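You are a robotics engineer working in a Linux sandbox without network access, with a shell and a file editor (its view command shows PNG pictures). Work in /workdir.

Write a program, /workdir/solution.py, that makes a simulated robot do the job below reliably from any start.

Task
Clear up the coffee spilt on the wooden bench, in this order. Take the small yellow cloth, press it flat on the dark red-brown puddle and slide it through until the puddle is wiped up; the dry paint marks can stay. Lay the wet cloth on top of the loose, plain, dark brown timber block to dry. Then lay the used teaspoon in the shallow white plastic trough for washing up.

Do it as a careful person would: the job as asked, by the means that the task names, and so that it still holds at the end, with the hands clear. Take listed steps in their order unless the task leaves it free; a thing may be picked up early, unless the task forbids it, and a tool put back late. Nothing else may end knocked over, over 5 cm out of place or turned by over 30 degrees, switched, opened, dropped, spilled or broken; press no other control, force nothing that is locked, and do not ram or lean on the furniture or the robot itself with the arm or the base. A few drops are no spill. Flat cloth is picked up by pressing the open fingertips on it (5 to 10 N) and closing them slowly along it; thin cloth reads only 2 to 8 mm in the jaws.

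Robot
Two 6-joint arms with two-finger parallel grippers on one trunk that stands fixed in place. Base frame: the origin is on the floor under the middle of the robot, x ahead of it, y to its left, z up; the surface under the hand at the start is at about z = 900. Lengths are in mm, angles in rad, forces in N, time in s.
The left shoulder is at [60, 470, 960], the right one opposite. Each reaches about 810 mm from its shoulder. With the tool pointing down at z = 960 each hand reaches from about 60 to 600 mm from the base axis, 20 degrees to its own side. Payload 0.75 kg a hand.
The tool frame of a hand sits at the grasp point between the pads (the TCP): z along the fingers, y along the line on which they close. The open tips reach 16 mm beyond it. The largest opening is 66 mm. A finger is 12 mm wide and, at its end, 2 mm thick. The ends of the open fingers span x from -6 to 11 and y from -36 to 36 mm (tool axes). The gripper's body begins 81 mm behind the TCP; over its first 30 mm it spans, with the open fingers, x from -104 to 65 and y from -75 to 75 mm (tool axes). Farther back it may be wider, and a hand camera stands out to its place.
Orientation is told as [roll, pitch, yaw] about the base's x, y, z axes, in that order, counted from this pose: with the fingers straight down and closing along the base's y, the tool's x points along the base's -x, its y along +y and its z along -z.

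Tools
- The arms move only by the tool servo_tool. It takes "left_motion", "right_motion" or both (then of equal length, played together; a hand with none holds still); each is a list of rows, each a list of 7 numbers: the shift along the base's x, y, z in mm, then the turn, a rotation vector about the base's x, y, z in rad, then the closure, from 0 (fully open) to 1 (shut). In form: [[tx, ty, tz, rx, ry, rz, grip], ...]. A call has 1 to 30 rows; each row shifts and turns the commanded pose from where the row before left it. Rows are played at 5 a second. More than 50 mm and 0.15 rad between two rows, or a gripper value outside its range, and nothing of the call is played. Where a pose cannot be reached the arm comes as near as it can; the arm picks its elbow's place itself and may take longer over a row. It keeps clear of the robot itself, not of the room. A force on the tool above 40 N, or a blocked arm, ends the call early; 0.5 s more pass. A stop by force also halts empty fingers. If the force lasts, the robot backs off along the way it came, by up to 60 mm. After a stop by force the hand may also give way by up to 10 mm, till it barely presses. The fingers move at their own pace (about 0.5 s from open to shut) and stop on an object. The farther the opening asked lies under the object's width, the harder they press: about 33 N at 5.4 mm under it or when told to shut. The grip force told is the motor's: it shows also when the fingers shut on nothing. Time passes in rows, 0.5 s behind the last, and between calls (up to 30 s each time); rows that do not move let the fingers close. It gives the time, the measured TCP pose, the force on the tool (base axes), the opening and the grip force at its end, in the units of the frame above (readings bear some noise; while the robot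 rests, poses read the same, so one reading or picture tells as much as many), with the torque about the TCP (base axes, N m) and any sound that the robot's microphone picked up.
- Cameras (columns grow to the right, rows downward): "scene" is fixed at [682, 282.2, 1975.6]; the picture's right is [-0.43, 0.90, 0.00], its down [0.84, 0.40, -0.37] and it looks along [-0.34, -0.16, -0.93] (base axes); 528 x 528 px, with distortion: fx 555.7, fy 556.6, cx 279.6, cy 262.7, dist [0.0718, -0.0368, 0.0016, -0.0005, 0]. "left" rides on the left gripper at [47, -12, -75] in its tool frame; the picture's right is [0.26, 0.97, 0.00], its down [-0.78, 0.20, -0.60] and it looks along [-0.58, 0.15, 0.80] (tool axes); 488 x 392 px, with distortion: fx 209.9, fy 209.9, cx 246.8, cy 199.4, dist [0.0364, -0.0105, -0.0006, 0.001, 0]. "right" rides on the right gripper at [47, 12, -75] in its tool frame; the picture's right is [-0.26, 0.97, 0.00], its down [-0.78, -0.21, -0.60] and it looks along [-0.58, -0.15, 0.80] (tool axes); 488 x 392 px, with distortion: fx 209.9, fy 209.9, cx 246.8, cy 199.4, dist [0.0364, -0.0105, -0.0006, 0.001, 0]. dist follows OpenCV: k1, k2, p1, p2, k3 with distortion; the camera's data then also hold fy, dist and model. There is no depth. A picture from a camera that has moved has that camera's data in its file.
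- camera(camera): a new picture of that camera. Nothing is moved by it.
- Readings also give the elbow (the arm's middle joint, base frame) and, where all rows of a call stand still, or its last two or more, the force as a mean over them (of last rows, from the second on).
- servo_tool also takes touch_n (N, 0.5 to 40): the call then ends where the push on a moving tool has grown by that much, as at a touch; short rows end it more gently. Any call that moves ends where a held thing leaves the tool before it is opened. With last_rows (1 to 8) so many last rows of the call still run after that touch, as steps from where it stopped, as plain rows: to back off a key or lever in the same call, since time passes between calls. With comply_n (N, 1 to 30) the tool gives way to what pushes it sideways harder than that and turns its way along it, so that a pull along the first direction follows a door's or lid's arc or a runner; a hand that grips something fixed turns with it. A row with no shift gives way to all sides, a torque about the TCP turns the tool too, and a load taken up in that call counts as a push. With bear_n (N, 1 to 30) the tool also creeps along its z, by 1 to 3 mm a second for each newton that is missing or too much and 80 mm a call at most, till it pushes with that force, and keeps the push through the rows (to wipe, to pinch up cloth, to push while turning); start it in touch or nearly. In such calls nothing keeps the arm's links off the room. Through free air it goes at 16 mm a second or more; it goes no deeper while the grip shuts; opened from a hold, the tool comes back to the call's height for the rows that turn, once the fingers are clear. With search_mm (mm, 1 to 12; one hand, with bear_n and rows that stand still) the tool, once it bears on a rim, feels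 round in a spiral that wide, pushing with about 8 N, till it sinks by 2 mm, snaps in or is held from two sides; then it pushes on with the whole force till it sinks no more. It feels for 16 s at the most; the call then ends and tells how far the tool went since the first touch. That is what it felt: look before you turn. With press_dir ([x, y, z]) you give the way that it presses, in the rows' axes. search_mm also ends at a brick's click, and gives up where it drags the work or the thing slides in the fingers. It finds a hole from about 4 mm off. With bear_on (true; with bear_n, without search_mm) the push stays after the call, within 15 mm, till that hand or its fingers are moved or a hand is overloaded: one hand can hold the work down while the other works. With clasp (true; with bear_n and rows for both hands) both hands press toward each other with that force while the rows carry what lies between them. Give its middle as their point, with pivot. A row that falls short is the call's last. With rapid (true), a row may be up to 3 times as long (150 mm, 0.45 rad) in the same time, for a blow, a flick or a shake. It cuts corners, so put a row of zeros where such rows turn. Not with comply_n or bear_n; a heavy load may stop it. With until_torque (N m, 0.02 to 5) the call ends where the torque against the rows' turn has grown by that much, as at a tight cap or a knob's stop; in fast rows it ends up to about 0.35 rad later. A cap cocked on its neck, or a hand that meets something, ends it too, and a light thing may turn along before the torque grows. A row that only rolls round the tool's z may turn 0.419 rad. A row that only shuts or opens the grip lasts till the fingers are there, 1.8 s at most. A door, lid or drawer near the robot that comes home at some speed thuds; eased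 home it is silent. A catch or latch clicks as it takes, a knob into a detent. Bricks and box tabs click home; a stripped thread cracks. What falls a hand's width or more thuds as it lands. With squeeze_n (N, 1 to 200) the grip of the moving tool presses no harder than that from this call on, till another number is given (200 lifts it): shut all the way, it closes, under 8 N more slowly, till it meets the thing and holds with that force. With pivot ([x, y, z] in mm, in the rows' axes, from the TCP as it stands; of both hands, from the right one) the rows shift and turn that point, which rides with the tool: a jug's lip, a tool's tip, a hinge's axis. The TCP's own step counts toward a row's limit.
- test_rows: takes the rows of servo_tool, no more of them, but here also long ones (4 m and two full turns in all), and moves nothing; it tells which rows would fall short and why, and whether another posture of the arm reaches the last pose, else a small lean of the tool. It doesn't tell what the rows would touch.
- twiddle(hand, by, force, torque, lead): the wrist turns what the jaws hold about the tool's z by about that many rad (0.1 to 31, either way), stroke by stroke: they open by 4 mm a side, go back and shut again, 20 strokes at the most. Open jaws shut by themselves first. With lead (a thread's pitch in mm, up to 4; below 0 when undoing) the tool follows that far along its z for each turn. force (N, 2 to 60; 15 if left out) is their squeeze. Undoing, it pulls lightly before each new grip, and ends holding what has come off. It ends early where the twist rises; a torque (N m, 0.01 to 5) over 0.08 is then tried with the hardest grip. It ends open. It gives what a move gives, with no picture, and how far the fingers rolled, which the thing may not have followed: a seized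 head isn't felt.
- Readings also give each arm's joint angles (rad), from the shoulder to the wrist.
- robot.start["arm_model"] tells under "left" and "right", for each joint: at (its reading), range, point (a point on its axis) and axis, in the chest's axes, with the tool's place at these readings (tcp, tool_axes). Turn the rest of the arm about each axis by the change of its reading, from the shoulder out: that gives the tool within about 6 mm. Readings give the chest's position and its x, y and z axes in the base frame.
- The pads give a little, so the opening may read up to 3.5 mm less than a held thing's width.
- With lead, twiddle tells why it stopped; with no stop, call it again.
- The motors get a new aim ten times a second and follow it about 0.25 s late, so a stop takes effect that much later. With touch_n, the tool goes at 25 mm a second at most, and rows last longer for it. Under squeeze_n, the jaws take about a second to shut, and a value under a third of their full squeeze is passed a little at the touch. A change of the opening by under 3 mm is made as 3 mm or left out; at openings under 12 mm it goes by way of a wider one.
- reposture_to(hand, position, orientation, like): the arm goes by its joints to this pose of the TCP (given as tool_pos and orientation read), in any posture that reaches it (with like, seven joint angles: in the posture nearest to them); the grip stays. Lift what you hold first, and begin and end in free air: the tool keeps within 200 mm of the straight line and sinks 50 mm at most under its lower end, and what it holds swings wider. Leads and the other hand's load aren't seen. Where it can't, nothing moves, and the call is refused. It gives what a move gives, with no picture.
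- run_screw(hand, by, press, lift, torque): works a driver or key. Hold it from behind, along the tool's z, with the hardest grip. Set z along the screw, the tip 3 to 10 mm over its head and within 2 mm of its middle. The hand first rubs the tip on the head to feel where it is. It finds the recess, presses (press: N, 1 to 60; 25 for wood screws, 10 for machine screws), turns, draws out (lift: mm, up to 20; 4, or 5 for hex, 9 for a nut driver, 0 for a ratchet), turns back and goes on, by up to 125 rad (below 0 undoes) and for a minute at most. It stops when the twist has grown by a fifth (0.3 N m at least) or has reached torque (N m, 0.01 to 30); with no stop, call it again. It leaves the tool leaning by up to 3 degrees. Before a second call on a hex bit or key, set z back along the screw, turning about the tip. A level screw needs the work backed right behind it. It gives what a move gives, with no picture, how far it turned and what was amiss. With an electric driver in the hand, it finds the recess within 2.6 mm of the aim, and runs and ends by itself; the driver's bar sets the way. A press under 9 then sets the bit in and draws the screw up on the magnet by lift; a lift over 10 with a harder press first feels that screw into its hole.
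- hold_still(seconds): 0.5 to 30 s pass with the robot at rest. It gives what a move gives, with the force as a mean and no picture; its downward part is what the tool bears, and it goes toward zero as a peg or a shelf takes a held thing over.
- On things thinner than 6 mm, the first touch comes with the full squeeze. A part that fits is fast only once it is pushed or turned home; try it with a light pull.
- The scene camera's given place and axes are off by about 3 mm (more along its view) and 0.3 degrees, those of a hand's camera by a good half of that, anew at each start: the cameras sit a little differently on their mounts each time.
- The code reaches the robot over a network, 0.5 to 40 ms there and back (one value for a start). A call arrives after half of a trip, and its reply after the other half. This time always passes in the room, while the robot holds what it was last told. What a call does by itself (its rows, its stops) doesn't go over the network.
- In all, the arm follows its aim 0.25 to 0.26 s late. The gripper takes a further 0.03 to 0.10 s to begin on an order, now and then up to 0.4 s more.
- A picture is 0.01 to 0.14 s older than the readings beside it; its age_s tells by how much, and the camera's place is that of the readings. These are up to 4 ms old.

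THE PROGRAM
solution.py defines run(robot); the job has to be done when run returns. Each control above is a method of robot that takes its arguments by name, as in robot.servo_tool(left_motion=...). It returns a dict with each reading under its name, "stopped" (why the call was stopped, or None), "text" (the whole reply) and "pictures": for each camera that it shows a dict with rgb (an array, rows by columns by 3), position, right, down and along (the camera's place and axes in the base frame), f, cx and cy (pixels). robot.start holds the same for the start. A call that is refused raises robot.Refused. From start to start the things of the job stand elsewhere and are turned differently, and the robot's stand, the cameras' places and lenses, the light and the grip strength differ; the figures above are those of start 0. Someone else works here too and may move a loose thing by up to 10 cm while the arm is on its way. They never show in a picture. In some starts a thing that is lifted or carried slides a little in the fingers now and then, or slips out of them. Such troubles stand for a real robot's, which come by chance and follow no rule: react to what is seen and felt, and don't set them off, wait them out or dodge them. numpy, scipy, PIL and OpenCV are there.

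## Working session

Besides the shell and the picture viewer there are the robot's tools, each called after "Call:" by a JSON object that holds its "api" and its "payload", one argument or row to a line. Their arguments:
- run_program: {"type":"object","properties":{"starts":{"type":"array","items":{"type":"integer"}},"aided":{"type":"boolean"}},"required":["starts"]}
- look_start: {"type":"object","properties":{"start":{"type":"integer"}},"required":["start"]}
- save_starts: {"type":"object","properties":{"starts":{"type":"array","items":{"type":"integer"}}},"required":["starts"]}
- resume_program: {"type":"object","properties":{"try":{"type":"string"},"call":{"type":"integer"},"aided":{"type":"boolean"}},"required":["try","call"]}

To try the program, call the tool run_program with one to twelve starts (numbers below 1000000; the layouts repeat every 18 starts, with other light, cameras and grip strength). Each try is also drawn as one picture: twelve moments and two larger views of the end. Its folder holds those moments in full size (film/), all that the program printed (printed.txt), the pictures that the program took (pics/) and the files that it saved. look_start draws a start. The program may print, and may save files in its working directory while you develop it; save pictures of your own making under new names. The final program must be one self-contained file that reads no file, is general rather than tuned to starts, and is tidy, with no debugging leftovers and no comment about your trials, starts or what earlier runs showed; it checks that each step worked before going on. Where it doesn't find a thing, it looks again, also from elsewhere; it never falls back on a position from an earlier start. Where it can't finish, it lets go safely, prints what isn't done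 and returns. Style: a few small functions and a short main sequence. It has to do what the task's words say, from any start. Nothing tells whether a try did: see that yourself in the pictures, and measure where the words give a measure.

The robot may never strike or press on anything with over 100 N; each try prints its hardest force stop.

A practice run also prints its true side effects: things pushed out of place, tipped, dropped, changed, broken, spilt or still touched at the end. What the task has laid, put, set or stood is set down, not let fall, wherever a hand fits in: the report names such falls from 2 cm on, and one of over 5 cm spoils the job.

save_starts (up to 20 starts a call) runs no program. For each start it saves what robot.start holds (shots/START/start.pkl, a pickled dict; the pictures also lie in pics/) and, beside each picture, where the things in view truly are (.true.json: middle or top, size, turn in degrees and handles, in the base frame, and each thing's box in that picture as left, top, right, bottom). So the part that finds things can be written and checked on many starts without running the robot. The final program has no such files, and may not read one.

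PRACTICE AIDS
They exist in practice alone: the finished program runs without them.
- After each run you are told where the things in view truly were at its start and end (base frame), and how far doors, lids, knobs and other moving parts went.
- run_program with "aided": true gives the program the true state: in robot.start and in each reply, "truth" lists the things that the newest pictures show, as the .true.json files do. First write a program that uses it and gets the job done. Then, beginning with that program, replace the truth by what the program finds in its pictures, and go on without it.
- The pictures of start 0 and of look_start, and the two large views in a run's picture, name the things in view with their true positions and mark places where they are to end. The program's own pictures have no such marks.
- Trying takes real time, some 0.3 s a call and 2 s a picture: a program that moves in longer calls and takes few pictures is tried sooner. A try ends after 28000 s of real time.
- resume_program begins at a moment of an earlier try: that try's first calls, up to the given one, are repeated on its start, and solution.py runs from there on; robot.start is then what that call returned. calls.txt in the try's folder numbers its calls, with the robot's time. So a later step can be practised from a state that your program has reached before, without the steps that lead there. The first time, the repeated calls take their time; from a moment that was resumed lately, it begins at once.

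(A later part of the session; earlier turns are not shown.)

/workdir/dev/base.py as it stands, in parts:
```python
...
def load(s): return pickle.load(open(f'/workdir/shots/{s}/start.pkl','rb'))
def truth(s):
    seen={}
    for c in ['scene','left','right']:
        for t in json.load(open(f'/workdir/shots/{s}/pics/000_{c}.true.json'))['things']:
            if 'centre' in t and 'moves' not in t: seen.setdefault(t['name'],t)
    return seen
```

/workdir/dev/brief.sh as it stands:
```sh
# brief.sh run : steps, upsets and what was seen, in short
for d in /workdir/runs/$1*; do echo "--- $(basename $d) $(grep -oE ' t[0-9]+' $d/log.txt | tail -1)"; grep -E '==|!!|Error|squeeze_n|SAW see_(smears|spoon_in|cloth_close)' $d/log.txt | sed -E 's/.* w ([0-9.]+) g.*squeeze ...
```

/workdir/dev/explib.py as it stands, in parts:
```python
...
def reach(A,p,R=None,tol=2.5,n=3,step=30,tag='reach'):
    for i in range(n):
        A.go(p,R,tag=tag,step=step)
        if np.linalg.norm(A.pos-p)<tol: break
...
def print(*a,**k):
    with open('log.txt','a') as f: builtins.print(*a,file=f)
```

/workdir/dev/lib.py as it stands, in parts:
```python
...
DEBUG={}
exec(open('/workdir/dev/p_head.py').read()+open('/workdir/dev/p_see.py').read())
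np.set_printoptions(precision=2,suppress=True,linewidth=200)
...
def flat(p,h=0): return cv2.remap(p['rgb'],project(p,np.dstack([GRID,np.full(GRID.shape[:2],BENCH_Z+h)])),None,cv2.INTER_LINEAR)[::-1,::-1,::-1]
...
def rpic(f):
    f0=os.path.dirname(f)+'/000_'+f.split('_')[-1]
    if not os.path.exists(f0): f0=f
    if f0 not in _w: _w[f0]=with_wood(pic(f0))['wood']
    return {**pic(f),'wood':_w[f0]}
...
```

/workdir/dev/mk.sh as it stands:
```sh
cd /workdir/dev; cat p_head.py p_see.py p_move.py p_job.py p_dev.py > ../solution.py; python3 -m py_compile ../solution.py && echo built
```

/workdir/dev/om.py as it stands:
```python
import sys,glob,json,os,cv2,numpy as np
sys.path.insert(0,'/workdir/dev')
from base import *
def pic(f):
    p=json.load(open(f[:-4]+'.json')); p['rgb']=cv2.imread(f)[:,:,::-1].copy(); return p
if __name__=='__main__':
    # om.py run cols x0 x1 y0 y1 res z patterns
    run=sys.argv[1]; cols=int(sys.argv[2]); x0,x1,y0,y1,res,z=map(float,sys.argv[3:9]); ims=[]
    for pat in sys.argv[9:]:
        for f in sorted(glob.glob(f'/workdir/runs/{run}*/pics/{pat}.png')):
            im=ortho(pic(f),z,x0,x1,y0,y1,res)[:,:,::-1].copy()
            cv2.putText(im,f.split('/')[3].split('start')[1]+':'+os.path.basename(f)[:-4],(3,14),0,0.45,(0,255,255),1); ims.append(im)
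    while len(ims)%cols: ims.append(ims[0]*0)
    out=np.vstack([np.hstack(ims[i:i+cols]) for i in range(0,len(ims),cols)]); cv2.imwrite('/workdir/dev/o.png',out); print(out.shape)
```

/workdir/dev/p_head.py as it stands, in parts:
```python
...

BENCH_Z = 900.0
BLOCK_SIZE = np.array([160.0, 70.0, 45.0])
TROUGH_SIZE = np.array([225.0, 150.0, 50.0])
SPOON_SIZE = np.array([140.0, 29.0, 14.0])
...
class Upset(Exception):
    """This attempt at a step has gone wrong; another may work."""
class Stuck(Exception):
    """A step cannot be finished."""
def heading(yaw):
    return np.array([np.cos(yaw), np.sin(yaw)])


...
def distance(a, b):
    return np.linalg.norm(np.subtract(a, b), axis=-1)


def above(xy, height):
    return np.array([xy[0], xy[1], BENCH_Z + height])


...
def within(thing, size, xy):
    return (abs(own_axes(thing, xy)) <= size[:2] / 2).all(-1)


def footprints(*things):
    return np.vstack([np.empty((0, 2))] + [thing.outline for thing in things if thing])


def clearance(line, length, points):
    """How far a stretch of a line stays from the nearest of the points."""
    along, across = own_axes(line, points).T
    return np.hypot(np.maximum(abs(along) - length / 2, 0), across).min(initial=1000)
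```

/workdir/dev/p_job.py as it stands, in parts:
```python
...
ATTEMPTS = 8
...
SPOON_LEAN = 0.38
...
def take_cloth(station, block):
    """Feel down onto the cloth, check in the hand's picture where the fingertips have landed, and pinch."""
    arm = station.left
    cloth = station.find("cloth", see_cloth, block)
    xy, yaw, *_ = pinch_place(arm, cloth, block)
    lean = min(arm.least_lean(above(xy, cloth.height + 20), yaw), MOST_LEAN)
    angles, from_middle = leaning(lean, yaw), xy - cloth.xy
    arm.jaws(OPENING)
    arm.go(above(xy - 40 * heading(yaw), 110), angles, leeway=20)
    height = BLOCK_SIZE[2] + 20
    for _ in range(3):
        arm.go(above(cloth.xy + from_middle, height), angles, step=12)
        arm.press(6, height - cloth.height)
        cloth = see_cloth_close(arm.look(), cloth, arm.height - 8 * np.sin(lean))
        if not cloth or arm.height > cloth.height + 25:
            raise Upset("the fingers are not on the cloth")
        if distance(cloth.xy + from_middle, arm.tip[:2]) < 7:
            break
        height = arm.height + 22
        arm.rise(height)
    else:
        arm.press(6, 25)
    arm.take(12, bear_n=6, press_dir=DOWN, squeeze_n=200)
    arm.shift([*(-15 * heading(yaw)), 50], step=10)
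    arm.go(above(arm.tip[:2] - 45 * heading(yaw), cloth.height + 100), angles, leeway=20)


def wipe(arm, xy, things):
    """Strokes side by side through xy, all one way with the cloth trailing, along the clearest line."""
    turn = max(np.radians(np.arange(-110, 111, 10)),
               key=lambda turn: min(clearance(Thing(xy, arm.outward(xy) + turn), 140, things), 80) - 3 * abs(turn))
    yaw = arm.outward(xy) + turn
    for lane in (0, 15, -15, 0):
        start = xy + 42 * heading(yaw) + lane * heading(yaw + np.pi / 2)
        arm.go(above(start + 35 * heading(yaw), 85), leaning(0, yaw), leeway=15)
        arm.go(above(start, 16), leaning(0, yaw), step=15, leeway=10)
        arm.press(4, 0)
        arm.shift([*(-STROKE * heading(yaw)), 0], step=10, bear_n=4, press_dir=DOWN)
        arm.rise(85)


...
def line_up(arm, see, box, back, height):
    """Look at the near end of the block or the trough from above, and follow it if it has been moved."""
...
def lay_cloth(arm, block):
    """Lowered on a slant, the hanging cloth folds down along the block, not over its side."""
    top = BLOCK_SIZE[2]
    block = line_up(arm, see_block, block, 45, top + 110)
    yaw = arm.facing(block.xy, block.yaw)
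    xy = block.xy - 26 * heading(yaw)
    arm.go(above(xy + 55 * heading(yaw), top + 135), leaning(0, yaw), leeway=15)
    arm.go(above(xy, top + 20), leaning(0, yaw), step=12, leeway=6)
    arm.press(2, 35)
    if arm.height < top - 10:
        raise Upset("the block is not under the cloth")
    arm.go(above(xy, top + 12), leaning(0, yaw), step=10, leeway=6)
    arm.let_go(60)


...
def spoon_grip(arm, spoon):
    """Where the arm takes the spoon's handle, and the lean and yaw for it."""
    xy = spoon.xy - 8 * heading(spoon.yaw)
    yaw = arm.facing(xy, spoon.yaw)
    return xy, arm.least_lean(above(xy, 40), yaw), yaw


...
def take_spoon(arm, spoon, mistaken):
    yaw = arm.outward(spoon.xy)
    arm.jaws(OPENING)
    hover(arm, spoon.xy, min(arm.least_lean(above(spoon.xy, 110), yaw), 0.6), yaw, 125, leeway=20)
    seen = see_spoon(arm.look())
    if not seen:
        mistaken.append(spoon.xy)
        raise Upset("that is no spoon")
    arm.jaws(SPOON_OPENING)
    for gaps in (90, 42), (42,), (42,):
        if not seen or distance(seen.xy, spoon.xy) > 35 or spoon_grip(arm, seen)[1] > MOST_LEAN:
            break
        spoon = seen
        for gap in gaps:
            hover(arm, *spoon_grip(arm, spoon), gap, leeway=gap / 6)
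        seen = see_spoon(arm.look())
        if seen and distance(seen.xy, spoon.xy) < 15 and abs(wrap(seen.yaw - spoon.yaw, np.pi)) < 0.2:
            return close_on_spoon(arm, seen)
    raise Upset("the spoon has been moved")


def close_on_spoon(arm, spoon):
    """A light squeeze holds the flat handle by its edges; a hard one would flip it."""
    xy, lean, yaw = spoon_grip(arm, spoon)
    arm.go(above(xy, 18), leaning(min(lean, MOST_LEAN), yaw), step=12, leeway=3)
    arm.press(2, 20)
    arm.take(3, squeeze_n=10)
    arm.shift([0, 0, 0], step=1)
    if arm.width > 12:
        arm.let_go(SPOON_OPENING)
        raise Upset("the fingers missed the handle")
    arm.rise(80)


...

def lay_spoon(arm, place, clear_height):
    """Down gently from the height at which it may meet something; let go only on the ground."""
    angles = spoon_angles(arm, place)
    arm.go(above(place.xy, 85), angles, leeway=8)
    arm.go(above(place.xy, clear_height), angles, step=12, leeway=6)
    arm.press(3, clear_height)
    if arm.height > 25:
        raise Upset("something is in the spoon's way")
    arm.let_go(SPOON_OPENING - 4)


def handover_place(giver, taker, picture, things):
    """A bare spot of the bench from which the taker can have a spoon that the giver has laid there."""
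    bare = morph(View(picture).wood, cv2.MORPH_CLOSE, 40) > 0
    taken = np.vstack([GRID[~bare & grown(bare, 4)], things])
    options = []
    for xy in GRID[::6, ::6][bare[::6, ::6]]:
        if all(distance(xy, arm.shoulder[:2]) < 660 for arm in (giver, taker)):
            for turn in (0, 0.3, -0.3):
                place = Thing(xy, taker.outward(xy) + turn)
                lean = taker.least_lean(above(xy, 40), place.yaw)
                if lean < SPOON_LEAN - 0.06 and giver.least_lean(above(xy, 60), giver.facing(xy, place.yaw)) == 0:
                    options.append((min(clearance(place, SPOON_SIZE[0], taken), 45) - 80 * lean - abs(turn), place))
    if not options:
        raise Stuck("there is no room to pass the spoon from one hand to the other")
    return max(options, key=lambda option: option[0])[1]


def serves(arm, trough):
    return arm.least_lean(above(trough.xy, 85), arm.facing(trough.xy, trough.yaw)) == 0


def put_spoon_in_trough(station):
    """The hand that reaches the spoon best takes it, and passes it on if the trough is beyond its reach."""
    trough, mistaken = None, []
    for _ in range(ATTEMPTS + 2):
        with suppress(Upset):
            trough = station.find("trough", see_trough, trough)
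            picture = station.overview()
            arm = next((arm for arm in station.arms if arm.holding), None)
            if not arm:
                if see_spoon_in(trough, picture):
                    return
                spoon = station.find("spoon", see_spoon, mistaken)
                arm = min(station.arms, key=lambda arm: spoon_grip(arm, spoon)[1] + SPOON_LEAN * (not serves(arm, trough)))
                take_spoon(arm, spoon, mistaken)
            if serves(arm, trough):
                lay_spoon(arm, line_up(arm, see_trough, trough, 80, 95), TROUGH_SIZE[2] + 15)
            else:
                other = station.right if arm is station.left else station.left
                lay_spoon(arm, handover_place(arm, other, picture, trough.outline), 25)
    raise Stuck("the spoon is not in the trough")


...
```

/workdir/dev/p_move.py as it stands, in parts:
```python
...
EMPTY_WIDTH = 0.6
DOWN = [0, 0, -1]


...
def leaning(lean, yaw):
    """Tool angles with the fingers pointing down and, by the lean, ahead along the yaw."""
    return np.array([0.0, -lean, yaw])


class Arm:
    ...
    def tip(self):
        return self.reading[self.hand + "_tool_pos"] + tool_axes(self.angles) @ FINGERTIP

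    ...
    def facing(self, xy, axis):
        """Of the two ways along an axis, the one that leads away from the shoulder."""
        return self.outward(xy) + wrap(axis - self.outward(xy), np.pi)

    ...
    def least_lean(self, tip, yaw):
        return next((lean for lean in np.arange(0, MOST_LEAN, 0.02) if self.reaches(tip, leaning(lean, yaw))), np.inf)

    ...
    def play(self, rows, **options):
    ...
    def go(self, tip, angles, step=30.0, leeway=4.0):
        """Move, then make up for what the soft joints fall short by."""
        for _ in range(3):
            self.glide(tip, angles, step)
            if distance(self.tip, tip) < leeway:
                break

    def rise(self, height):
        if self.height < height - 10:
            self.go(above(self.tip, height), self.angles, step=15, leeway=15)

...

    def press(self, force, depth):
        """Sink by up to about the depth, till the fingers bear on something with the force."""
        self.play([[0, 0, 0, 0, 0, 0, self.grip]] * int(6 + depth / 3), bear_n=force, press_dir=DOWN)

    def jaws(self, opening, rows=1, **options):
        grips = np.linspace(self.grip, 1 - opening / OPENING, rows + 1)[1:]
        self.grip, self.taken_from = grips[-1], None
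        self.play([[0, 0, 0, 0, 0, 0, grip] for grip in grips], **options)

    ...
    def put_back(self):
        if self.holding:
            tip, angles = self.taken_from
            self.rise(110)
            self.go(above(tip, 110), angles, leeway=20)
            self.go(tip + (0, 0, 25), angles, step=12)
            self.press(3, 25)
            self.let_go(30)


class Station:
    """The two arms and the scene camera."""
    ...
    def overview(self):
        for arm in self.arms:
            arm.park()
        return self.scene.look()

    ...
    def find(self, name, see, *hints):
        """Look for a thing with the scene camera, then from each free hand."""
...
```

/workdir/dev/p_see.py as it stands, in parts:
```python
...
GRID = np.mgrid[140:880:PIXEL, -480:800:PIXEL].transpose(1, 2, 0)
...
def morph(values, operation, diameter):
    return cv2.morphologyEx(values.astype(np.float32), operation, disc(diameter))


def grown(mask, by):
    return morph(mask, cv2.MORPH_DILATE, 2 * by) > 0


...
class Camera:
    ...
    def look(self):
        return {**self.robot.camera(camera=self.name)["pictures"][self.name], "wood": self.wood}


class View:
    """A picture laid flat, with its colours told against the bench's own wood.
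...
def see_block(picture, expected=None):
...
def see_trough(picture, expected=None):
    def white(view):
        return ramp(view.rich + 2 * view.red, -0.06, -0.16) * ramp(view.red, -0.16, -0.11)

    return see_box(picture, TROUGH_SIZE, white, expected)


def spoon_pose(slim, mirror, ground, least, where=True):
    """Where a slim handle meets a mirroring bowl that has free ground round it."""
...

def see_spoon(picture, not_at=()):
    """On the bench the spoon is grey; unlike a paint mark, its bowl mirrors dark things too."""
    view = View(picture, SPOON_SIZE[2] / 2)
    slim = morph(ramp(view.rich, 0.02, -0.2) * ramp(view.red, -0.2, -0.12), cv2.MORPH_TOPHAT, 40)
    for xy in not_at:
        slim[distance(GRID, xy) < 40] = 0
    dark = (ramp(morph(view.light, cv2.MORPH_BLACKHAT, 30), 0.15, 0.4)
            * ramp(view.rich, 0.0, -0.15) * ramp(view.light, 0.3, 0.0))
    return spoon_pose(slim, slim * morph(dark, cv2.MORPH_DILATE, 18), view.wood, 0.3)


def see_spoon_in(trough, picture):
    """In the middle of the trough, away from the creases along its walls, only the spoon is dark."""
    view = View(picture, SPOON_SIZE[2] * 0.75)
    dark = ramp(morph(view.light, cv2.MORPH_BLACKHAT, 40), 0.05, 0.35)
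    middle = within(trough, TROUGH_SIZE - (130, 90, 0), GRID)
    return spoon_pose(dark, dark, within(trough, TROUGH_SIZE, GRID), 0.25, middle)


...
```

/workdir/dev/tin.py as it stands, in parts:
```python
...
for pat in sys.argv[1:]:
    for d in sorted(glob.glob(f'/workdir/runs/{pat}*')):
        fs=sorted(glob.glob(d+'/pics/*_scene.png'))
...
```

```bash
cd /workdir/dev; python3 - <<'E'
s=open('p_move.py').read()
a=s.index('    def press(self'); b=s.index('    def jaws(')
s=s[:a]+'''    def bear(self, force, rows):
        self.play([[0, 0, 0, 0, 0, 0, self.grip]] * rows, bear_n=force, press_dir=DOWN)

    def touch_down(self, force=1):
        """Feel down till the fingers sink no farther, and leave them bearing with the force."""
        height = np.inf
        while self.height < height - 2:
            height = self.height
            self.bear(max(force, 5), 16)
            if self.height < -25:
                raise Upset("there is nothing under the fingers")
        self.bear(force, 6)

'''+s[b:]
s=s.replace('''            self.go(tip + (0, 0, 25), angles, step=12)
            self.press(3, 25)
''','''            self.go(above(tip, CLEAR_HEIGHT), angles, step=12)
            self.touch_down()
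''')
s=s.replace('DOWN = [0, 0, -1]\n','CLEAR_HEIGHT = 65.0\nDOWN = [0, 0, -1]\n')
open('p_move.py','w').write(s)

s=open('p_job.py').read()
s=s.replace('''    height = BLOCK_SIZE[2] + 20
    for _ in range(3):
        arm.go(above(cloth.xy + from_middle, height), angles, step=12)
        arm.press(6, height - cloth.height)
''','''    arm.go(above(xy, CLEAR_HEIGHT), angles, step=12)
    for corrections_left in (2, 1, 0):
        arm.touch_down(6)
''')
s=s.replace('''        if distance(cloth.xy + from_middle, arm.tip[:2]) < 7:
            break
        height = arm.height + 22
        arm.rise(height)
    else:
        arm.press(6, 25)
''','''        if distance(cloth.xy + from_middle, arm.tip[:2]) < 7 or not corrections_left:
            break
        height = arm.height + 20
        arm.rise(height + 10)
        arm.go(above(cloth.xy + from_middle, height), angles, step=12)
''')
s=s.replace("        arm.press(4, 0)\n","        arm.touch_down(4)\n")
s=s.replace('''    arm.press(2, 35)
    if arm.height < top - 10:
        raise Upset("the block is not under the cloth")
    arm.go(above(xy, top + 12), leaning(0, yaw), step=10, leeway=6)
''','''    arm.touch_down()
    if arm.height < top - 15:
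        raise Upset("the block is not under the cloth")
    arm.go(arm.tip + (0, 0, 8), arm.angles, step=10, leeway=6)
''')
s=s.replace("    arm.press(2, 20)\n","    arm.touch_down()\n")
s=s.replace('''    """Down gently from the height at which it may meet something; let go only on the ground."""
''','''    """Let go only once the fingers have felt the ground."""
''')
s=s.replace("def lay_spoon(arm, place, clear_height):","def lay_spoon(arm, place):")
s=s.replace('''    arm.go(above(place.xy, clear_height), angles, step=12, leeway=6)
    arm.press(3, clear_height)
    if arm.height > 25:''','''    arm.go(above(place.xy, CLEAR_HEIGHT), angles, step=12, leeway=6)
    arm.touch_down()
    if arm.height > 30:''')
s=s.replace('''                if lean < SPOON_LEAN - 0.06 and giver.least_lean(above(xy, 60), giver.facing(xy, place.yaw)) == 0:
                    options.append((min(clearance(place, SPOON_SIZE[0], taken), 45) - 80 * lean - abs(turn), place))''','''                if lean <= 0.5 and giver.least_lean(above(xy, 60), giver.facing(xy, place.yaw)) == 0:
                    options.append((min(clearance(place, SPOON_SIZE[0], taken), 45) - 40 * lean - abs(turn), place))''')
s=s.replace("< 660 for arm","< 680 for arm")
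a=s.index('def put_spoon_in_trough'); b=s.index('STEPS = ')
s=s[:a]+'''def put_spoon_in_trough(station):
    """The hand that reaches the spoon best takes it, and passes it on if the trough is beyond its reach."""
    trough, mistaken = None, []
    for _ in range(ATTEMPTS + 2):
        with suppress(Upset):
            for arm in station.arms:
                arm.put_back()
            trough = station.find("trough", see_trough, trough)
            picture = station.overview()
            if see_spoon_in(trough, picture):
                return
            spoon = station.find("spoon", see_spoon, mistaken)
            arm, other = sorted(station.arms, key=lambda arm: spoon_effort(arm, spoon, trough))
            place = None if serves(arm, trough) else handover_place(arm, other, picture, trough, spoon)
            take_spoon(arm, spoon, mistaken)
            lay_spoon(arm, place or line_up(arm, see_trough, trough, 80, 95))
    raise Stuck("the spoon is not in the trough")


'''+s[b:]
s=s.replace('''def put_spoon_in_trough''','''def spoon_effort(arm, spoon, trough):
    return spoon_grip(arm, spoon)[1] + (0 if serves(arm, trough) else 0.55)


def put_spoon_in_trough''')
s=s.replace("def handover_place(giver, taker, picture, things):","def handover_place(giver, taker, picture, trough, spoon):")
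s=s.replace('''    bare = morph(View(picture).wood, cv2.MORPH_CLOSE, 40) > 0
    taken = np.vstack([GRID[~bare & grown(bare, 4)], things])''','''    bare = morph(View(picture).wood | within(spoon, SPOON_SIZE + 10, GRID), cv2.MORPH_CLOSE, 40) > 0
    taken = np.vstack([GRID[~bare & grown(bare, 4)], footprints(trough, see_block(picture))])''')
s=s.replace('''        seen = see_spoon(arm.look())
        if seen and distance''','''        seen = see_spoon(arm.look(), expected=spoon)
        if seen and distance''')
open('p_job.py','w').write(s)

s=open('p_see.py').read()
s=s.replace("def see_spoon(picture, not_at=()):","def see_spoon(picture, not_at=(), expected=None):")
s=s.replace('''    return spoon_pose(slim, slim * morph(dark, cv2.MORPH_DILATE, 18), view.wood, 0.3)''','''    ground = view.wood | (distance(GRID, expected.xy) < 100) if expected else view.wood
    return spoon_pose(slim, slim * morph(dark, cv2.MORPH_DILATE, 18), ground, 0.3)''')
open('p_see.py','w').write(s)
E
grep -n "press(" p_job.py p_move.py; cat tsee.py | head -30; python3 - <<'E'
import sys; sys.path.insert(0,'/workdir/dev')
from base import truth
for s in range(18):
    t=truth(s); f=lambda n:(t[n]['centre'][:2],t[n].get('yaw')) if n in t else None
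    print(s,'B',f('dark timber offcut'),'S',f('teaspoon'),'T',f('paste trough'))
E
```

```text
p_job.py:74:        with suppress(Upset):
p_job.py:121:        with suppress(Upset):
p_job.py:223:        with suppress(Upset):
p_job.py:252:        with suppress(Upset, robot.Refused):
from lib import *
from multiprocessing import Pool
cv2.setNumThreads(1)
DEBUG['least']=0.05
def one(s):
    p=with_wood(load(s)['pictures']['scene']); t=truth(s); out=[]
    for k in range(s%18,78,18):
        for n,v in truth(k).items(): t.setdefault(n,v)
    t={NAMES[k]:v for k,v in t.items() if k in NAMES}
    t['puddle']={'centre':[400,t['cloth']['centre'][1]+26],'yaw':0}
    for n,(f,per) in FIND.items():
        if len(sys.argv)>1 and n not in sys.argv[1:]: continue
        if n not in t: continue
        DEBUG['true']=t[n]['centre']; DEBUG['fp']=[0]; t0=time.time(); r=f(p); dt=time.time()-t0
        if r is None: out.append((n,s,999,0,0,dt,None)); continue
        e=r.xy-t[n]['centre'][:2]; a=wrap(np.degrees(r.yaw)-t[n].get('yaw',0),per); sc=DEBUG.pop('score',None) or 4*len(r.outline)
        out.append((n,s,np.hypot(*e),abs(a),float(sc),dt,r.xy,DEBUG['fp'][0]))
    return out
R=sum(Pool(os.cpu_count()).map(one,range(78)),[])
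for n in FIND:
    v=[r for r in R if r[0]==n]
    if not v: continue
    good=[r for r in v if r[2]<20 and r[3]<12]
    print(n,len(good),'/',len(v),'err',np.percentile([r[2] for r in good],[50,90,100]),'score',np.percentile([r[4] for r in good],[0,5,10,50,100]),'fp',np.percentile([r[7] for r in good],[50,90,100]),'t %.2f'%np.mean([r[5] for r in v]))
    print('   bad:',' '.join('%d(%.0f,%.0f° %.2f%s)'%(r[1],r[2],r[3],r[4],'' if r[6] is None or r[2]<60 else ' @%d,%d'%tuple(r[6])) for r in v if not(r[2]<20 and r[3]<12)))
0 B ([308.0, 440.0], 139.0) S ([291.0, -9.0], -64.0) T ([324.0, -263.0], -45.0)
1 B ([273.0, 330.0], -95.0) S ([292.0, 136.0], 105.0) T ([366.0, -94.0], -165.0)
2 B ([356.0, 473.0], 120.0) S ([274.0, 135.0], 171.0) T None
3 B ([421.0, 456.0], -57.0) S ([292.0, 176.0], 115.0) T ([285.0, -128.0], -84.0)
4 B ([343.0, 436.0], -64.0) S ([275.0, 180.0], 54.0) T ([316.0, -146.0], 178.0)
5 B ([451.0, 357.0], 149.0) S ([388.0, -11.0], 171.0) T ([359.0, -217.0], 18.0)
6 B ([480.0, 447.0], 53.0) S ([255.0, 1.0], -70.0) T ([310.0, -192.0], 180.0)
7 B ([498.0, 428.0], 33.0) S ([399.0, -35.0], 49.0) T ([344.0, -253.0], -135.0)
8 B ([287.0, 285.0], -161.0) S ([275.0, 83.0], -11.0) T ([348.0, -79.0], 84.0)
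9 B ([391.0, 347.0], -179.0) S ([274.0, 81.0], 17.0) T ([354.0, -137.0], 177.0)
10 B ([498.0, 351.0], 90.0) S ([269.0, 110.0], -26.0) T ([288.0, -193.0], 80.0)
11 B ([373.0, 316.0], -15.0) S ([288.0, 111.0], 109.0) T ([316.0, -211.0], -91.0)
12 B ([356.0, 397.0], -121.0) S ([281.0, 189.0], -173.0) T ([351.0, -132.0], -25.0)
13 B ([350.0, 500.0], -13.0) S ([317.0, 142.0], -81.0) T ([318.0, -149.0], -68.0)
14 B ([428.0, 338.0], 66.0) S ([272.0, 12.0], 4.0) T ([345.0, -194.0], -167.0)
15 B ([386.0, 483.0], -64.0) S ([264.0, 138.0], 72.0) T ([351.0, -201.0], 76.0)
16 B ([381.0, 389.0], -80.0) S ([264.0, 83.0], -119.0) T ([356.0, -114.0], 0.0)
17 B ([342.0, 439.0], -67.0) S ([267.0, 148.0], -87.0) T None
```

```bash
cd /workdir/dev; sed -i 's/    arm.rise(80)$/    arm.rise(95)/; s/arm.go(above(place.xy, 85), angles, leeway=8)/arm.go(above(place.xy, 95), angles, leeway=12)/' p_job.py; cat > th.py <<'E'
from lib import *
exec(open('p_move.py').read()+open('p_job.py').read())
from multiprocessing import Pool
cv2.setNumThreads(1)
class R: pass
def one(d):
    s=int(d.split('start')[1]); r=R(); r.start=load(s%18); st=Station(r)
    f=[f for f in sorted(glob.glob(d+'/pics/*scene.png')) if '/000_' not in f][0]; p=rpic(f)
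    tr,sp=see_trough(p),see_spoon(p)
    arm,other=sorted(st.arms,key=lambda a:spoon_effort(a,sp,tr))
    pl=None if serves(arm,tr) else handover_place(arm,other,p,tr,sp)
    txt='%d %s lean %.2f (other %.2f)'%(s,arm.hand,spoon_grip(arm,sp)[1],spoon_grip(other,sp)[1])
    im=flat(p).copy()
    if pl:
        txt+=' -> %s %d° lean %.2f'%(pl.xy,np.degrees(pl.yaw),spoon_grip(other,pl)[1])
        P=lambda xy:(int(im.shape[1]-1-(xy[1]+480)/2),int(im.shape[0]-1-(xy[0]-140)/2))
        cv2.line(im,P(pl.xy-70*heading(pl.yaw)),P(pl.xy+70*heading(pl.yaw)),(0,0,255),3)
    im=im[140:350,220:550].copy(); cv2.putText(im,str(s),(3,14),0,0.5,(0,255,255),1)
    return txt,im
D={}
for pat in sys.argv[1:]:
    for d in sorted(glob.glob(f'/workdir/runs/{pat}*')): D[int(d.split('start')[1])%18]=d
O=Pool(2).map(one,[D[k] for k in sorted(D)]); print('\n'.join(o[0] for o in O)); ims=[o[1] for o in O]
while len(ims)%4: ims.append(ims[0]*0)
cv2.imwrite('m.png',np.vstack([np.hstack(ims[i:i+4]) for i in range(0,len(ims),4)]))
E
python3 th.py 011 012 014
```

```text
0 right lean 0.00 (other 0.00)
1 right lean 0.54 (other 0.00)
2 left lean 0.00 (other inf) -> [272. 144.] 88° lean 0.44
3 left lean 0.00 (other inf) -> [296. 108.] 67° lean 0.32
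4 left lean 0.00 (other 0.68) -> [236.  60.] 88° lean 0.02
5 right lean 0.14 (other 0.30)
8 left lean 0.00 (other inf) -> [284. 144.] 69° lean 0.44
9 right lean 0.26 (other 0.00)
10 left lean 0.00 (other inf) -> [308.  24.] 46° lean 0.00
12 left lean 0.00 (other inf) -> [236.  72.] 89° lean 0.08
```

View /workdir/dev/m.png

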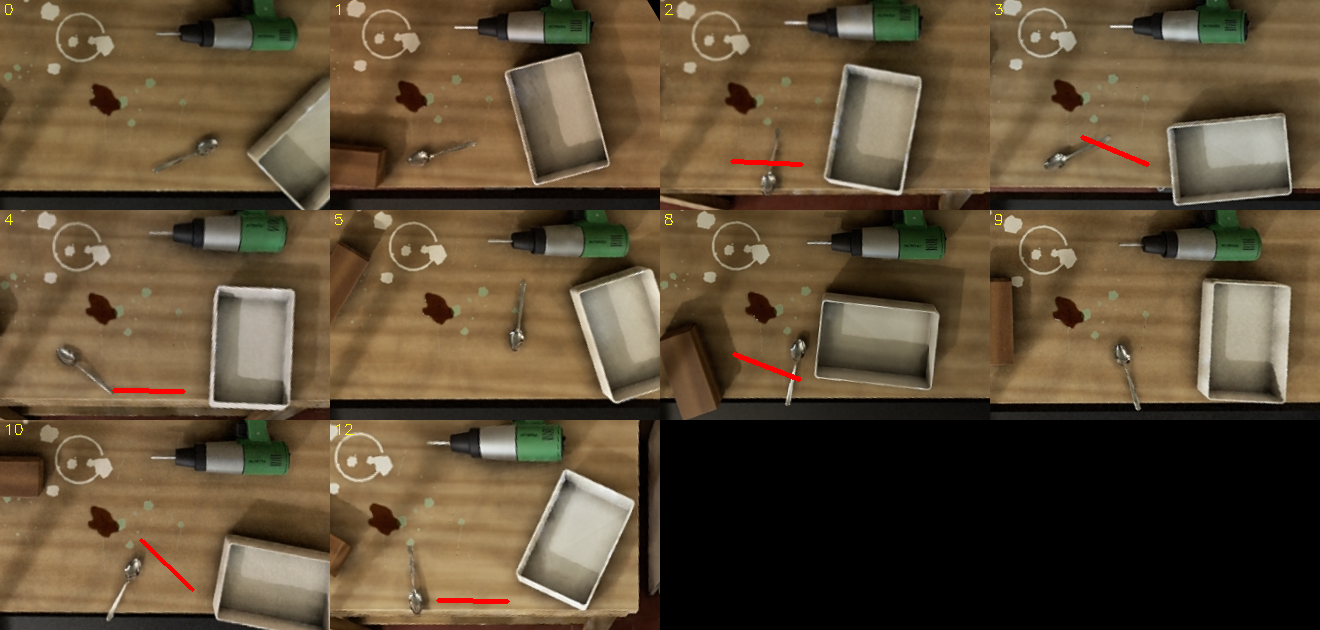

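```bash
cd /workdir/dev; python3 - <<'E'
s=open('p_job.py').read()
s=s.replace('''GRID), cv2.MORPH_CLOSE, 40) > 0
''','''GRID), cv2.MORPH_CLOSE, 40) > 0
    bare &= GRID[..., 0] > BENCH_FRONT_X
''')
s=s.replace("if lean <= 0.5 and giver","if lean < 0.47 and giver")
open('p_job.py','w').write(s)
s=open('p_head.py').read()
s=s.replace("BENCH_Z = 900.0\n","BENCH_Z = 900.0\nBENCH_FRONT_X = 220.0\n")
open('p_head.py','w').write(s)
E
python3 th.py 011 012 014; sh mk.sh
```

```text
0 right lean 0.00 (other 0.00)
1 right lean 0.54 (other 0.00)
2 left lean 0.00 (other inf) -> [296. 132.] 68° lean 0.40
3 left lean 0.00 (other inf) -> [296. 108.] 67° lean 0.32
4 left lean 0.00 (other 0.68) -> [320.  36.] 45° lean 0.06
5 right lean 0.14 (other 0.30)
8 left lean 0.00 (other inf) -> [296. 132.] 51° lean 0.42
9 right lean 0.26 (other 0.00)
10 left lean 0.00 (other inf) -> [296.  36.] 65° lean 0.02
12 left lean 0.00 (other inf) -> [296.  96.] 67° lean 0.26
built
```

Call:
{"api": "run_program", "payload": {
  "starts": [19,8,2,4],
  "aided": true
}}

```text
start 19: the program ran to its end; ended at 577 s after 241 calls; force stops 0; side effects: none; picture: runs/016_start19/film.png
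truly, at the start (base frame, mm): tack cloth middle [721.0, 172.0, 902.0], its own corners [[766.0, 214.0, 901.0], [762.0, 216.0, 902.0], [762.0, 213.0, 903.0], [765.0, 212.0, 904.0]], 28% lying open; dark timber offcut middle [273.0, 330.0, 922.0], turned -95.0 degrees; teaspoon middle [292.0, 136.0, 907.0], turned 106.0 degrees; paste trough top [366.0, -94.0, 904.0], turned -165.0 degrees; green cordless driver chuck middle [540.0, 25.0, 932.0], turned to 0.0 degrees (shut 0.0, open 360.0); paste trough middle [366.0, -94.0, 925.0], turned -165.0 degrees
truly, at the end (base frame, mm): tack cloth middle [286.0, 344.0, 954.0], its own corners [[235.0, 326.0, 949.0], [275.0, 304.0, 946.0], [288.0, 301.0, 946.0], [298.0, 297.0, 946.0]], 14% lying open; dark timber offcut middle [273.0, 330.0, 922.0], turned -95.0 degrees; teaspoon middle [292.0, 136.0, 907.0], turned 106.0 degrees; paste trough top [366.0, -94.0, 904.0], turned -165.0 degrees; work glove middle [680.0, -824.0, 923.0]; work glove middle [670.0, -880.0, 938.0]
truly, parts that move: green cordless driver chuck turns from 0 (shut) to 360 (open) degrees: 0 at the start, 0 to 0 on the way, 0 at the end; left brass screw slides from 0 (shut) to 25 (open) mm: 0 at the start, 0 to 0 on the way, 0 at the end; second brass screw slides from 0 (shut) to 25 (open) mm: 0 at the start, 0 to 0 on the way, 0 at the end; third brass screw slides from 0 (shut) to 25 (open) mm: 0 at the start, 0 to 0 on the way, 0 at the end; battery release latch turns from 0 (shut) to 13 (open) degrees: -0 at the start, -0 to -0 on the way, -0 at the end; green cordless driver trigger slides from 0 (shut) to 9 (open) mm: -0 at the start, -0 to -0 on the way, -0 at the end; cordless heat gun trigger slides from 0 (shut) to 9 (open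) mm: -0 at the start, -0 to -0 on the way, -0 at the end; sanding pad turns from 0 (shut) to 360 (open) degrees: -0 at the start, -0 to -0 on the way, -0 at the end
Stopped, as the spoon is not in the trough. Not done: laying the spoon in the trough

start 8: the program ran to its end; ended at 362 s after 159 calls; force stops 0; side effects: none; picture: runs/016_start8/film.png
truly, at the start (base frame, mm): tack cloth middle [721.0, 121.0, 902.0], its own corners [[766.0, 164.0, 901.0], [762.0, 165.0, 902.0], [762.0, 163.0, 903.0], [765.0, 161.0, 904.0]], 28% lying open; dark timber offcut middle [287.0, 285.0, 922.0], turned -161.0 degrees; teaspoon middle [275.0, 83.0, 907.0], turned -11.0 degrees; paste trough top [348.0, -79.0, 904.0], turned 84.0 degrees; paste trough middle [348.0, -79.0, 925.0], turned 84.0 degrees; green cordless driver chuck middle [540.0, -26.0, 932.0], turned to 0.0 degrees (shut 0.0, open 360.0); green cordless driver middle [604.0, -128.0, 932.0], turned 90.0 degrees; green cordless driver trigger middle [595.0, -120.0, 932.0], slid to -0.0 (shut 0.0, open 9.0)
truly, at the end (base frame, mm): tack cloth middle [288.0, 281.0, 956.0], its own corners [[262.0, 268.0, 946.0], [279.0, 290.0, 945.0], [257.0, 298.0, 947.0], [279.0, 289.0, 946.0]], 17% lying open; dark timber offcut middle [287.0, 285.0, 922.0], turned -161.0 degrees; teaspoon middle [345.0, -95.0, 911.0], turned -93.0 degrees; paste trough top [344.0, -77.0, 904.0], turned 84.0 degrees
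truly, parts that move: green cordless driver chuck turns from 0 (shut) to 360 (open) degrees: 0 at the start, 0 to 0 on the way, 0 at the end; green cordless driver trigger slides from 0 (shut) to 9 (open) mm: -0 at the start, -0 to -0 on the way, -0 at the end; left brass screw slides from 0 (shut) to 25 (open) mm: 0 at the start, 0 to 0 on the way, 0 at the end; second brass screw slides from 0 (shut) to 25 (open) mm: 0 at the start, 0 to 0 on the way, 0 at the end; third brass screw slides from 0 (shut) to 25 (open) mm: 0 at the start, 0 to 0 on the way, 0 at the end; battery release latch turns from 0 (shut) to 13 (open) degrees: -0 at the start, -0 to -0 on the way, -0 at the end; cordless heat gun trigger slides from 0 (shut) to 9 (open) mm: -0 at the start, -0 to -0 on the way, -0 at the end; battery release latch turns from 0 (shut) to 13 (open) degrees: -0 at the start, -0 to -0 on the way, -0 at the end

start 2: the program ran to its end; ended at 355 s after 162 calls; force stops 0; side effects: none; picture: runs/016_start2/film.png
truly, at the start (base frame, mm): tack cloth middle [721.0, 172.0, 902.0], its own corners [[766.0, 214.0, 901.0], [762.0, 216.0, 902.0], [762.0, 213.0, 903.0], [765.0, 212.0, 904.0]], 28% lying open; dark timber offcut middle [356.0, 473.0, 922.0], turned 120.0 degrees; teaspoon middle [274.0, 135.0, 907.0], turned 171.0 degrees; paste trough top [331.0, -68.0, 904.0], turned 170.0 degrees; cordless heat gun middle [579.0, 780.0, 932.0], turned 90.0 degrees
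truly, at the end (base frame, mm): tack cloth middle [361.0, 467.0, 954.0], its own corners [[361.0, 461.0, 945.0], [371.0, 473.0, 946.0], [399.0, 499.0, 941.0], [399.0, 497.0, 942.0]], 19% lying open; dark timber offcut middle [356.0, 473.0, 922.0], turned 120.0 degrees; teaspoon middle [336.0, -79.0, 911.0], turned -9.0 degrees; paste trough top [327.0, -79.0, 904.0], turned 171.0 degrees; cordless heat gun middle [579.0, 780.0, 932.0], turned 90.0 degrees; cordless heat gun trigger middle [570.0, 740.0, 932.0], slid to -0.0 (shut 0.0, open 9.0); paint tin lid middle [560.0, 985.0, 1010.0], turned -90.0 degrees; sage paint tin middle [560.0, 985.0, 953.0], turned -90.0 degrees; tool battery middle [701.0, 725.0, 932.0], turned 90.0 degrees; work glove middle [670.0, -880.0, 938.0]
truly, parts that move: cordless heat gun trigger slides from 0 (shut) to 9 (open) mm: -0 at the start, -0 to -0 on the way, -0 at the end; second brass screw slides from 0 (shut) to 25 (open) mm: 0 at the start, 0 to 0 on the way, 0 at the end; left brass screw slides from 0 (shut) to 25 (open) mm: 0 at the start, 0 to 0 on the way, 0 at the end; green cordless driver chuck turns from 0 (shut) to 360 (open) degrees: 0 at the start, 0 to 0 on the way, 0 at the end; battery release latch turns from 0 (shut) to 13 (open) degrees: -0 at the start, -0 to -0 on the way, -0 at the end; green cordless driver trigger slides from 0 (shut) to 9 (open) mm: -0 at the start, -0 to -0 on the way, -0 at the end; third brass screw slides from 0 (shut) to 25 (open) mm: 0 at the start, 0 to 0 on the way, 0 at the end

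start 4: the program ran to its end; ended at 408 s after 192 calls; force stops 0; side effects: none; picture: runs/016_start4/film.png
truly, at the start (base frame, mm): tack cloth middle [721.0, 122.0, 902.0], its own corners [[766.0, 164.0, 901.0], [762.0, 166.0, 902.0], [762.0, 163.0, 903.0], [765.0, 162.0, 904.0]], 28% lying open; dark timber offcut middle [343.0, 436.0, 922.0], turned -64.0 degrees; teaspoon middle [275.0, 180.0, 907.0], turned 54.0 degrees; paste trough top [316.0, -146.0, 904.0], turned 178.0 degrees; cordless heat gun middle [579.0, 730.0, 932.0], turned 90.0 degrees; paste trough middle [316.0, -146.0, 925.0], turned 178.0 degrees
truly, at the end (base frame, mm): tack cloth middle [359.0, 446.0, 956.0], its own corners [[381.0, 386.0, 946.0], [391.0, 409.0, 947.0], [403.0, 418.0, 946.0], [351.0, 463.0, 968.0]], 22% lying open; dark timber offcut middle [359.0, 447.0, 922.0], turned -54.0 degrees; teaspoon middle [321.0, -153.0, 911.0], turned 1.0 degrees; paste trough top [316.0, -155.0, 904.0], turned 178.0 degrees; cordless heat gun middle [579.0, 730.0, 932.0], turned 90.0 degrees; tool battery middle [701.0, 675.0, 932.0], turned 90.0 degrees
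truly, parts that move: left brass screw slides from 0 (shut) to 25 (open) mm: 0 at the start, 0 to 0 on the way, 0 at the end; green cordless driver chuck turns from 0 (shut) to 360 (open) degrees: 0 at the start, 0 to 0 on the way, 0 at the end; battery release latch turns from 0 (shut) to 13 (open) degrees: -0 at the start, -0 to -0 on the way, -0 at the end; green cordless driver trigger slides from 0 (shut) to 9 (open) mm: -0 at the start, -0 to -0 on the way, -0 at the end; third brass screw slides from 0 (shut) to 25 (open) mm: 0 at the start, 0 to 0 on the way, 0 at the end; battery release latch turns from 0 (shut) to 13 (open) degrees: -0 at the start, -0 to -0 on the way, -0 at the end; battery release latch turns from 0 (shut) to 13 (open) degrees: -0 at the start, -0 to -0 on the way, -0 at the end
```

```bash
cd /workdir/dev; sh brief.sh 016;  sed -n '/== take_spoon/,$p' ../runs/016_start19/log.txt | grep -vE 'see_trough|spoon_in|scene' | cut -c1-140 | head -22
```

```text
--- 016_start19  t577
take_cloth;cloth_close [718. 164.] 0.67;cloth_close [720. 164.] 0.70;w=21.6;!! UPSET stopped in row 8 (left hand): the held thing left the tool; the commanded pose is;take_cloth;cloth_close [376. 692.] 0.83;cloth_close [370. 686.] 0.81;cloth_close [368. 686.] 0.78;w=4.3;wipe;smears [412. 225.] 72.00;wipe;smears None 0.00;lay_cloth;spoon_in None 0.25;take_spoon;!! UPSET the spoon has been moved;spoon_in None 0.25;take_spoon;!! UPSET the spoon has been moved;spoon_in None 0.25;take_spoon;!! UPSET the spoon has been moved;spoon_in None 0.25;take_spoon;!! UPSET the spoon has been moved;spoon_in None 0.25;take_spoon;!! UPSET the spoon has been moved;spoon_in None 0.25;take_spoon;!! UPSET the spoon has been moved;spoon_in None 0.25;take_spoon;!! UPSET the spoon has been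 moved;spoon_in None 0.25;take_spoon;!! UPSET the spoon has been moved;spoon_in None 0.25;take_spoon;!! UPSET the spoon has been moved;spoon_in None 0.25;take_spoon;!! UPSET the spoon has been moved;!! STUCK the spoon is not in the trough;
--- 016_start2  t353
take_cloth;cloth_close [724. 168.] 0.83;cloth_close [730. 166.] 0.86;w=5.0;wipe;smears None 0.00;lay_cloth;spoon_in None 0.25;take_spoon;close_on_spoon;w=6.0;lay_spoon;spoon_in None 0.25;take_spoon;close_on_spoon;w=6.0;!! UPSET the fingers are empty;spoon_in None 0.25;take_spoon;close_on_spoon;w=5.8;lay_spoon;spoon_in [326. -88.] 0.45;
--- 016_start4  t406
take_cloth;cloth_close [722. 122.] 0.76;w=3.9;wipe;smears None 0.00;lay_cloth;take_cloth;cloth_close [314. 414.] 0.85;cloth_close [316. 404.] 0.87;cloth_close [314. 404.] 0.87;w=28.1;!! UPSET stopped in row 7 (left hand): the held thing left the tool; the commanded pose is;take_cloth;cloth_close [328. 438.] 0.82;cloth_close [312. 412.] 0.81;cloth_close [322. 418.] 0.80;w=7.4;lay_cloth;spoon_in None 0.25;take_spoon;close_on_spoon;w=5.9;lay_spoon;spoon_in None 0.25;take_spoon;close_on_spoon;w=5.5;lay_spoon;spoon_in [ 312. -148.] 0.45;
--- 016_start8  t360
take_cloth;cloth_close [728. 124.] 0.24;w=3.6;wipe;smears None 0.00;lay_cloth;spoon_in None 0.25;take_spoon;close_on_spoon;w=0.0;!! UPSET the fingers are empty;spoon_in None 0.25;take_spoon;close_on_spoon;w=6.1;lay_spoon;spoon_in None 0.25;take_spoon;close_on_spoon;w=6.0;lay_spoon;spoon_in [350. -74.] 0.36;
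== take_spoon
155 r t330 1 d [0 0 0] -> [ 328 -696 1118] [  0   0 -40] F [ 0 -1  1] w 65.9 g 0.0 
156 r t336 26 d [ -84  752 -126] -> [248  56 989] [  0 -33  70] F [ -5 -15  -2] w 65.9 g 0.0 
157 PIC 22 right ['look', 'take_spoon', 'g']
   SAW see_spoon [296.  96.] 108° h0 a1624 0.59
158 r t340 1 d [0 0 0] -> [248  60 990] [  0 -33  70] F [-1 -2  2] w 32.0 g 0.1 
!! UPSET the spoon has been moved
159 r t341 2 d [ 0  0 20] -> [ 248   59 1000] [  0 -33  70] F [-4 -9 -6] w 32.0 g 0.1 
160 r t347 26 d [  84 -751  121] -> [ 328 -691 1134] [  0  -1 -39] F [-10   9 -12] w 32.0 g 0.1 
   SAW see_spoon [278. 142.] 104° h0 a1652 0.54
== take_spoon
164 r t356 1 d [0 0 0] -> [ 328 -692 1134] [  0  -1 -40] F [-10   9 -10] w 65.9 g 0.0 
165 r t362 26 d [ -83  748 -142] -> [249  53 987] [  0 -32  70] F [ -5 -15  -3] w 65.9 g 0.1 
166 PIC 26 right ['look', 'take_spoon', 'g']
   SAW see_spoon [296.  96.] 108° h0 a1624 0.58
167 r t367 1 d [0 0 0] -> [249  57 989] [  0 -33  70] F [-2 -8 -1] w 32.0 g 0.0 
!! UPSET the spoon has been moved
168 r t368 2 d [ 0  0 21] -> [ 249   56 1000] [  0 -32  70] F [ -4 -11  -6] w 32.0 g 0.0 
169 r t374 26 d [  83 -748  120] -> [ 327 -690 1132] [  0  -1 -39] F [ -9   8 -13] w 32.0 g 0.1 
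   SAW see_spoon [278. 142.] 104° h0 a1652 0.55
== take_spoon
173 r t383 1 d [0 0 0] -> [ 327 -692 1132] [  0  -1 -40] F [-10   8 -10] w 65.9 g 0.1 
```

```bash
cd /workdir/dev; echo "--4"; sed -n '/== lay_cloth/,/== take_spoon/p' ../runs/016_start4/log.txt | grep -vE 'see_trough|spoon_in| 16 d| 6 d \[0 0 0\].*bear' | cut -c1-130 | head -52; echo "--8"; sed -n '/== take_spoon/,$p' ../runs/016_start8/log.txt | cut -c1-130 | head -22
```

```text
--4
== lay_cloth
51 l t110 15 d [  -3 -216  -14] -> [ 327  485 1052] [ -1   0 -63] F [12  2  6] w 2.0 g 31.4 
52 PIC 7 left ['look', 'line_up', 'lay_cloth']
      TRUE cloth [326, 482, 1014] 1071.0 0.1 spread 44 low 973
   SAW see_block [340. 424.] 116° h0 a11196 0.43
53 l t113 4 d [ 25 -87  28] -> [ 350  399 1082] [  1   0 -65] F [-11   4  -8] w 2.0 g 31.7 
54 l t116 11 d [ -21   48 -117] -> [329 444 963] [ -1   1 -64] F [13 -4  2] w 2.0 g 32.6 
58 l t125 1 d [0 0 8] -> [326 445 955] [ -1   1 -64] F [-1  0 -5] w 2.0 g 32.1 
59 l t126 1 d [3 0 6] -> [329 445 960] [  0   0 -64] F [-2  0 -8] w 2.0 g 32.1 
60 l t128 6 d [0 0 0] -> [329 444 961] [  0   0 -64] F [ 4 -1 -3] w 60.1 g 0.1 
61 l t130 6 d [ 0  0 80] -> [ 332  446 1038] [  0   0 -64] F [ 2 -2 -8] w 60.1 g 0.1 
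63 PIC 8 scene ['overview', 'pictures', 'find']
      TRUE cloth [315, 419, 956] 980.0 0.18 spread 27 low 946
   SAW see_block [346. 442.] 116° h0 a11196 0.65
64 PIC 9 scene ['overview', 'pictures', 'find']
   SAW see_cloth [315. 426.] 0° h45 a4816 0.00
== take_cloth
65 PIC 10 scene ['overview', 'pictures', 'find']
   SAW see_cloth [315. 426.] 0° h45 a4776 0.00
66 l t136 1 d [0 0 0] -> [ 327  694 1129] [ 2 -1 40] F [-10  -7  -9] w 65.9 g 0.2 
67 l t139 11 d [ -32 -275 -119] -> [ 296  421 1011] [ 1  1 26] F [ 7 -1  5] w 65.9 g 0.1 
68 l t140 5 d [ 36  15 -45] -> [330 436 968] [-1 -1 26] F [ 0 -1  6] w 65.9 g 0.1 
72 PIC 11 left ['look', 'take_cloth', 'g']
      TRUE cloth [316, 418, 955] 979.0 0.18 spread 27 low 946
   SAW see_cloth_close [314. 414.] 0° h45 a4776 0.85
73 l t151 3 d [ 0  0 30] -> [328 437 963] [ 0  1 26] F [ 1 -1 -8] w 65.9 g 0.0 
74 l t152 2 d [  2 -13   5] -> [330 426 969] [ 0  0 26] F [ 1  1 -8] w 65.9 g 0.2 
78 PIC 12 left ['look', 'take_cloth', 'g']
      TRUE cloth [303, 409, 936] 962.0 0.2 spread 23 low 946
   SAW see_cloth_close [316. 404.] 0° h45 a4776 0.87
79 l t162 3 d [ 0  0 30] -> [330 424 962] [ 0  0 26] F [ 1 -1 -8] w 65.9 g 0.2 
80 l t163 1 d [  2 -11   4] -> [332 416 969] [ 0 -1 26] F [-2  2 -8] w 65.9 g 0.2 
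84 PIC 13 left ['look', 'take_cloth', 'g']
      TRUE cloth [302, 409, 935] 962.0 0.2 spread 21 low 946
   SAW see_cloth_close [314. 404.] 0° h45 a4776 0.87
85 l t175 12 d [0 0 0] -> [335 418 945] [ 0 -2 26] F [ 4 -2  4] w 28.1 g 0.2 bear_n=6 squeeze_n=200 STOP stopped in row 7 (left ha
!! UPSET stopped in row 7 (left hand): the held thing left the tool; the commanded pose is now the measured one
86 l t177 5 d [ 0  0 65] -> [ 336  419 1002] [ 1 -1 26] F [ 3  1 -8] w 0.0 g 22.8 
87 l t179 11 d [ -8 277 118] -> [ 327  691 1126] [-1 -1 40] F [-10 -10 -11] w 0.0 g 22.9 
88 PIC 14 scene ['overview', 'pictures', 'find']
      TRUE cloth [303, 402, 932] 967.0 0.2 spread 36 low 946
   SAW see_block [346. 442.] 116° h0 a11196 0.67
89 PIC 15 scene ['overview', 'pictures', 'find']
   SAW see_cloth [312. 421.] 0° h0 a7236 0.00
== take_cloth
90 PIC 16 scene ['overview', 'pictures', 'find']
   SAW see_cloth [312. 421.] 0° h0 a7224 0.00
91 l t182 1 d [0 0 0] -> [ 327  692 1127] [-1 -1 40] F [-2 -3 -1] w 65.9 g 0.1 
92 l t185 12 d [ -58 -334 -117] -> [ 269  362 1015] [ 0  0 43] F [0 1 6] w 65.9 g 0.1 
93 l t187 6 d [ 29  24 -50] -> [297 384 965] [ 0  0 42] F [-1 -1  5] w 65.9 g 0.1 
98 PIC 17 left ['look', 'take_cloth', 'g']
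      TRUE cloth [303, 400, 912] 951.0 0.18 spread 71 low 914
--8
== take_spoon
71 l t156 1 d [0 0 0] -> [ 328  695 1128] [-2 -1 40] F [ 0 -1  0] w 66.0 g 0.1 
72 l t160 20 d [ -63 -589 -103] -> [ 264  114 1021] [  0   0 -59] F [-7 13 -7] w 66.0 g 0.1 
73 PIC 13 left ['look', 'take_spoon', 'g']
   SAW see_spoon [270.  80.] 348° h0 a1648 0.64
74 l t165 1 d [0 0 0] -> [ 264  113 1022] [  0   0 -60] F [-4  7 -1] w 31.9 g 0.1 
75 l t167 7 d [-22 -24 -32] -> [242  87 993] [  1   0 -12] F [-1  4  2] w 31.9 g 0.1 
76 l t168 2 d [ -2   0 -51] -> [240  85 945] [  0   0 -12] F [ 1 -1  5] w 31.9 g 0.1 
77 PIC 14 left ['look', 'take_spoon', 'g']
      TRUE spoon [285, 82, 907] -11.0 0 
   SAW see_spoon [272.  88.] 352° h0 a1624 0.67
== close_on_spoon
78 l t173 4 d [ 24   4 -27] -> [262  88 914] [ 0  0 -8] F [-3  5  2] w 31.9 g 0.1 
79 l t173 1 d [2 1 4] -> [264  91 913] [ 0  0 -8] F [-5  9 -2] w 31.9 g 0.1 
80 l t174 1 d [ 0 -2  5] -> [264  90 918] [ 0  0 -8] F [-6 10 -2] w 31.9 g 0.1 
81 l t178 16 d [0 0 0] -> [266  86 902] [-1 -1 -8] F [ 2 -6 16] w 31.3 g 0.0 bear_n=5 
82 l t182 16 d [0 0 0] -> [266  87 902] [-1 -1 -8] F [-1  1 10] w 31.6 g 0.1 bear_n=5 
83 l t183 6 d [0 0 0] -> [266  87 902] [-1 -1 -8] F [ 0 -1  8] w 32.1 g 0.1 bear_n=1 
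84 l t187 3 d [0 0 0] -> [266  86 902] [-1  0 -7] F [0 0 8] w 0.0 g 3.7 squeeze_n=10 
85 l t188 1 d [0 0 0] -> [266  86 902] [-1  0 -7] F [0 0 7] w 0.0 g 2.8 
!! UPSET the fingers are empty
86 l t190 8 d [  0   0 108] -> [266  88 990] [ 1  1 -7] F [ 1 -1 -8] w 0.0 g 1.9 
```

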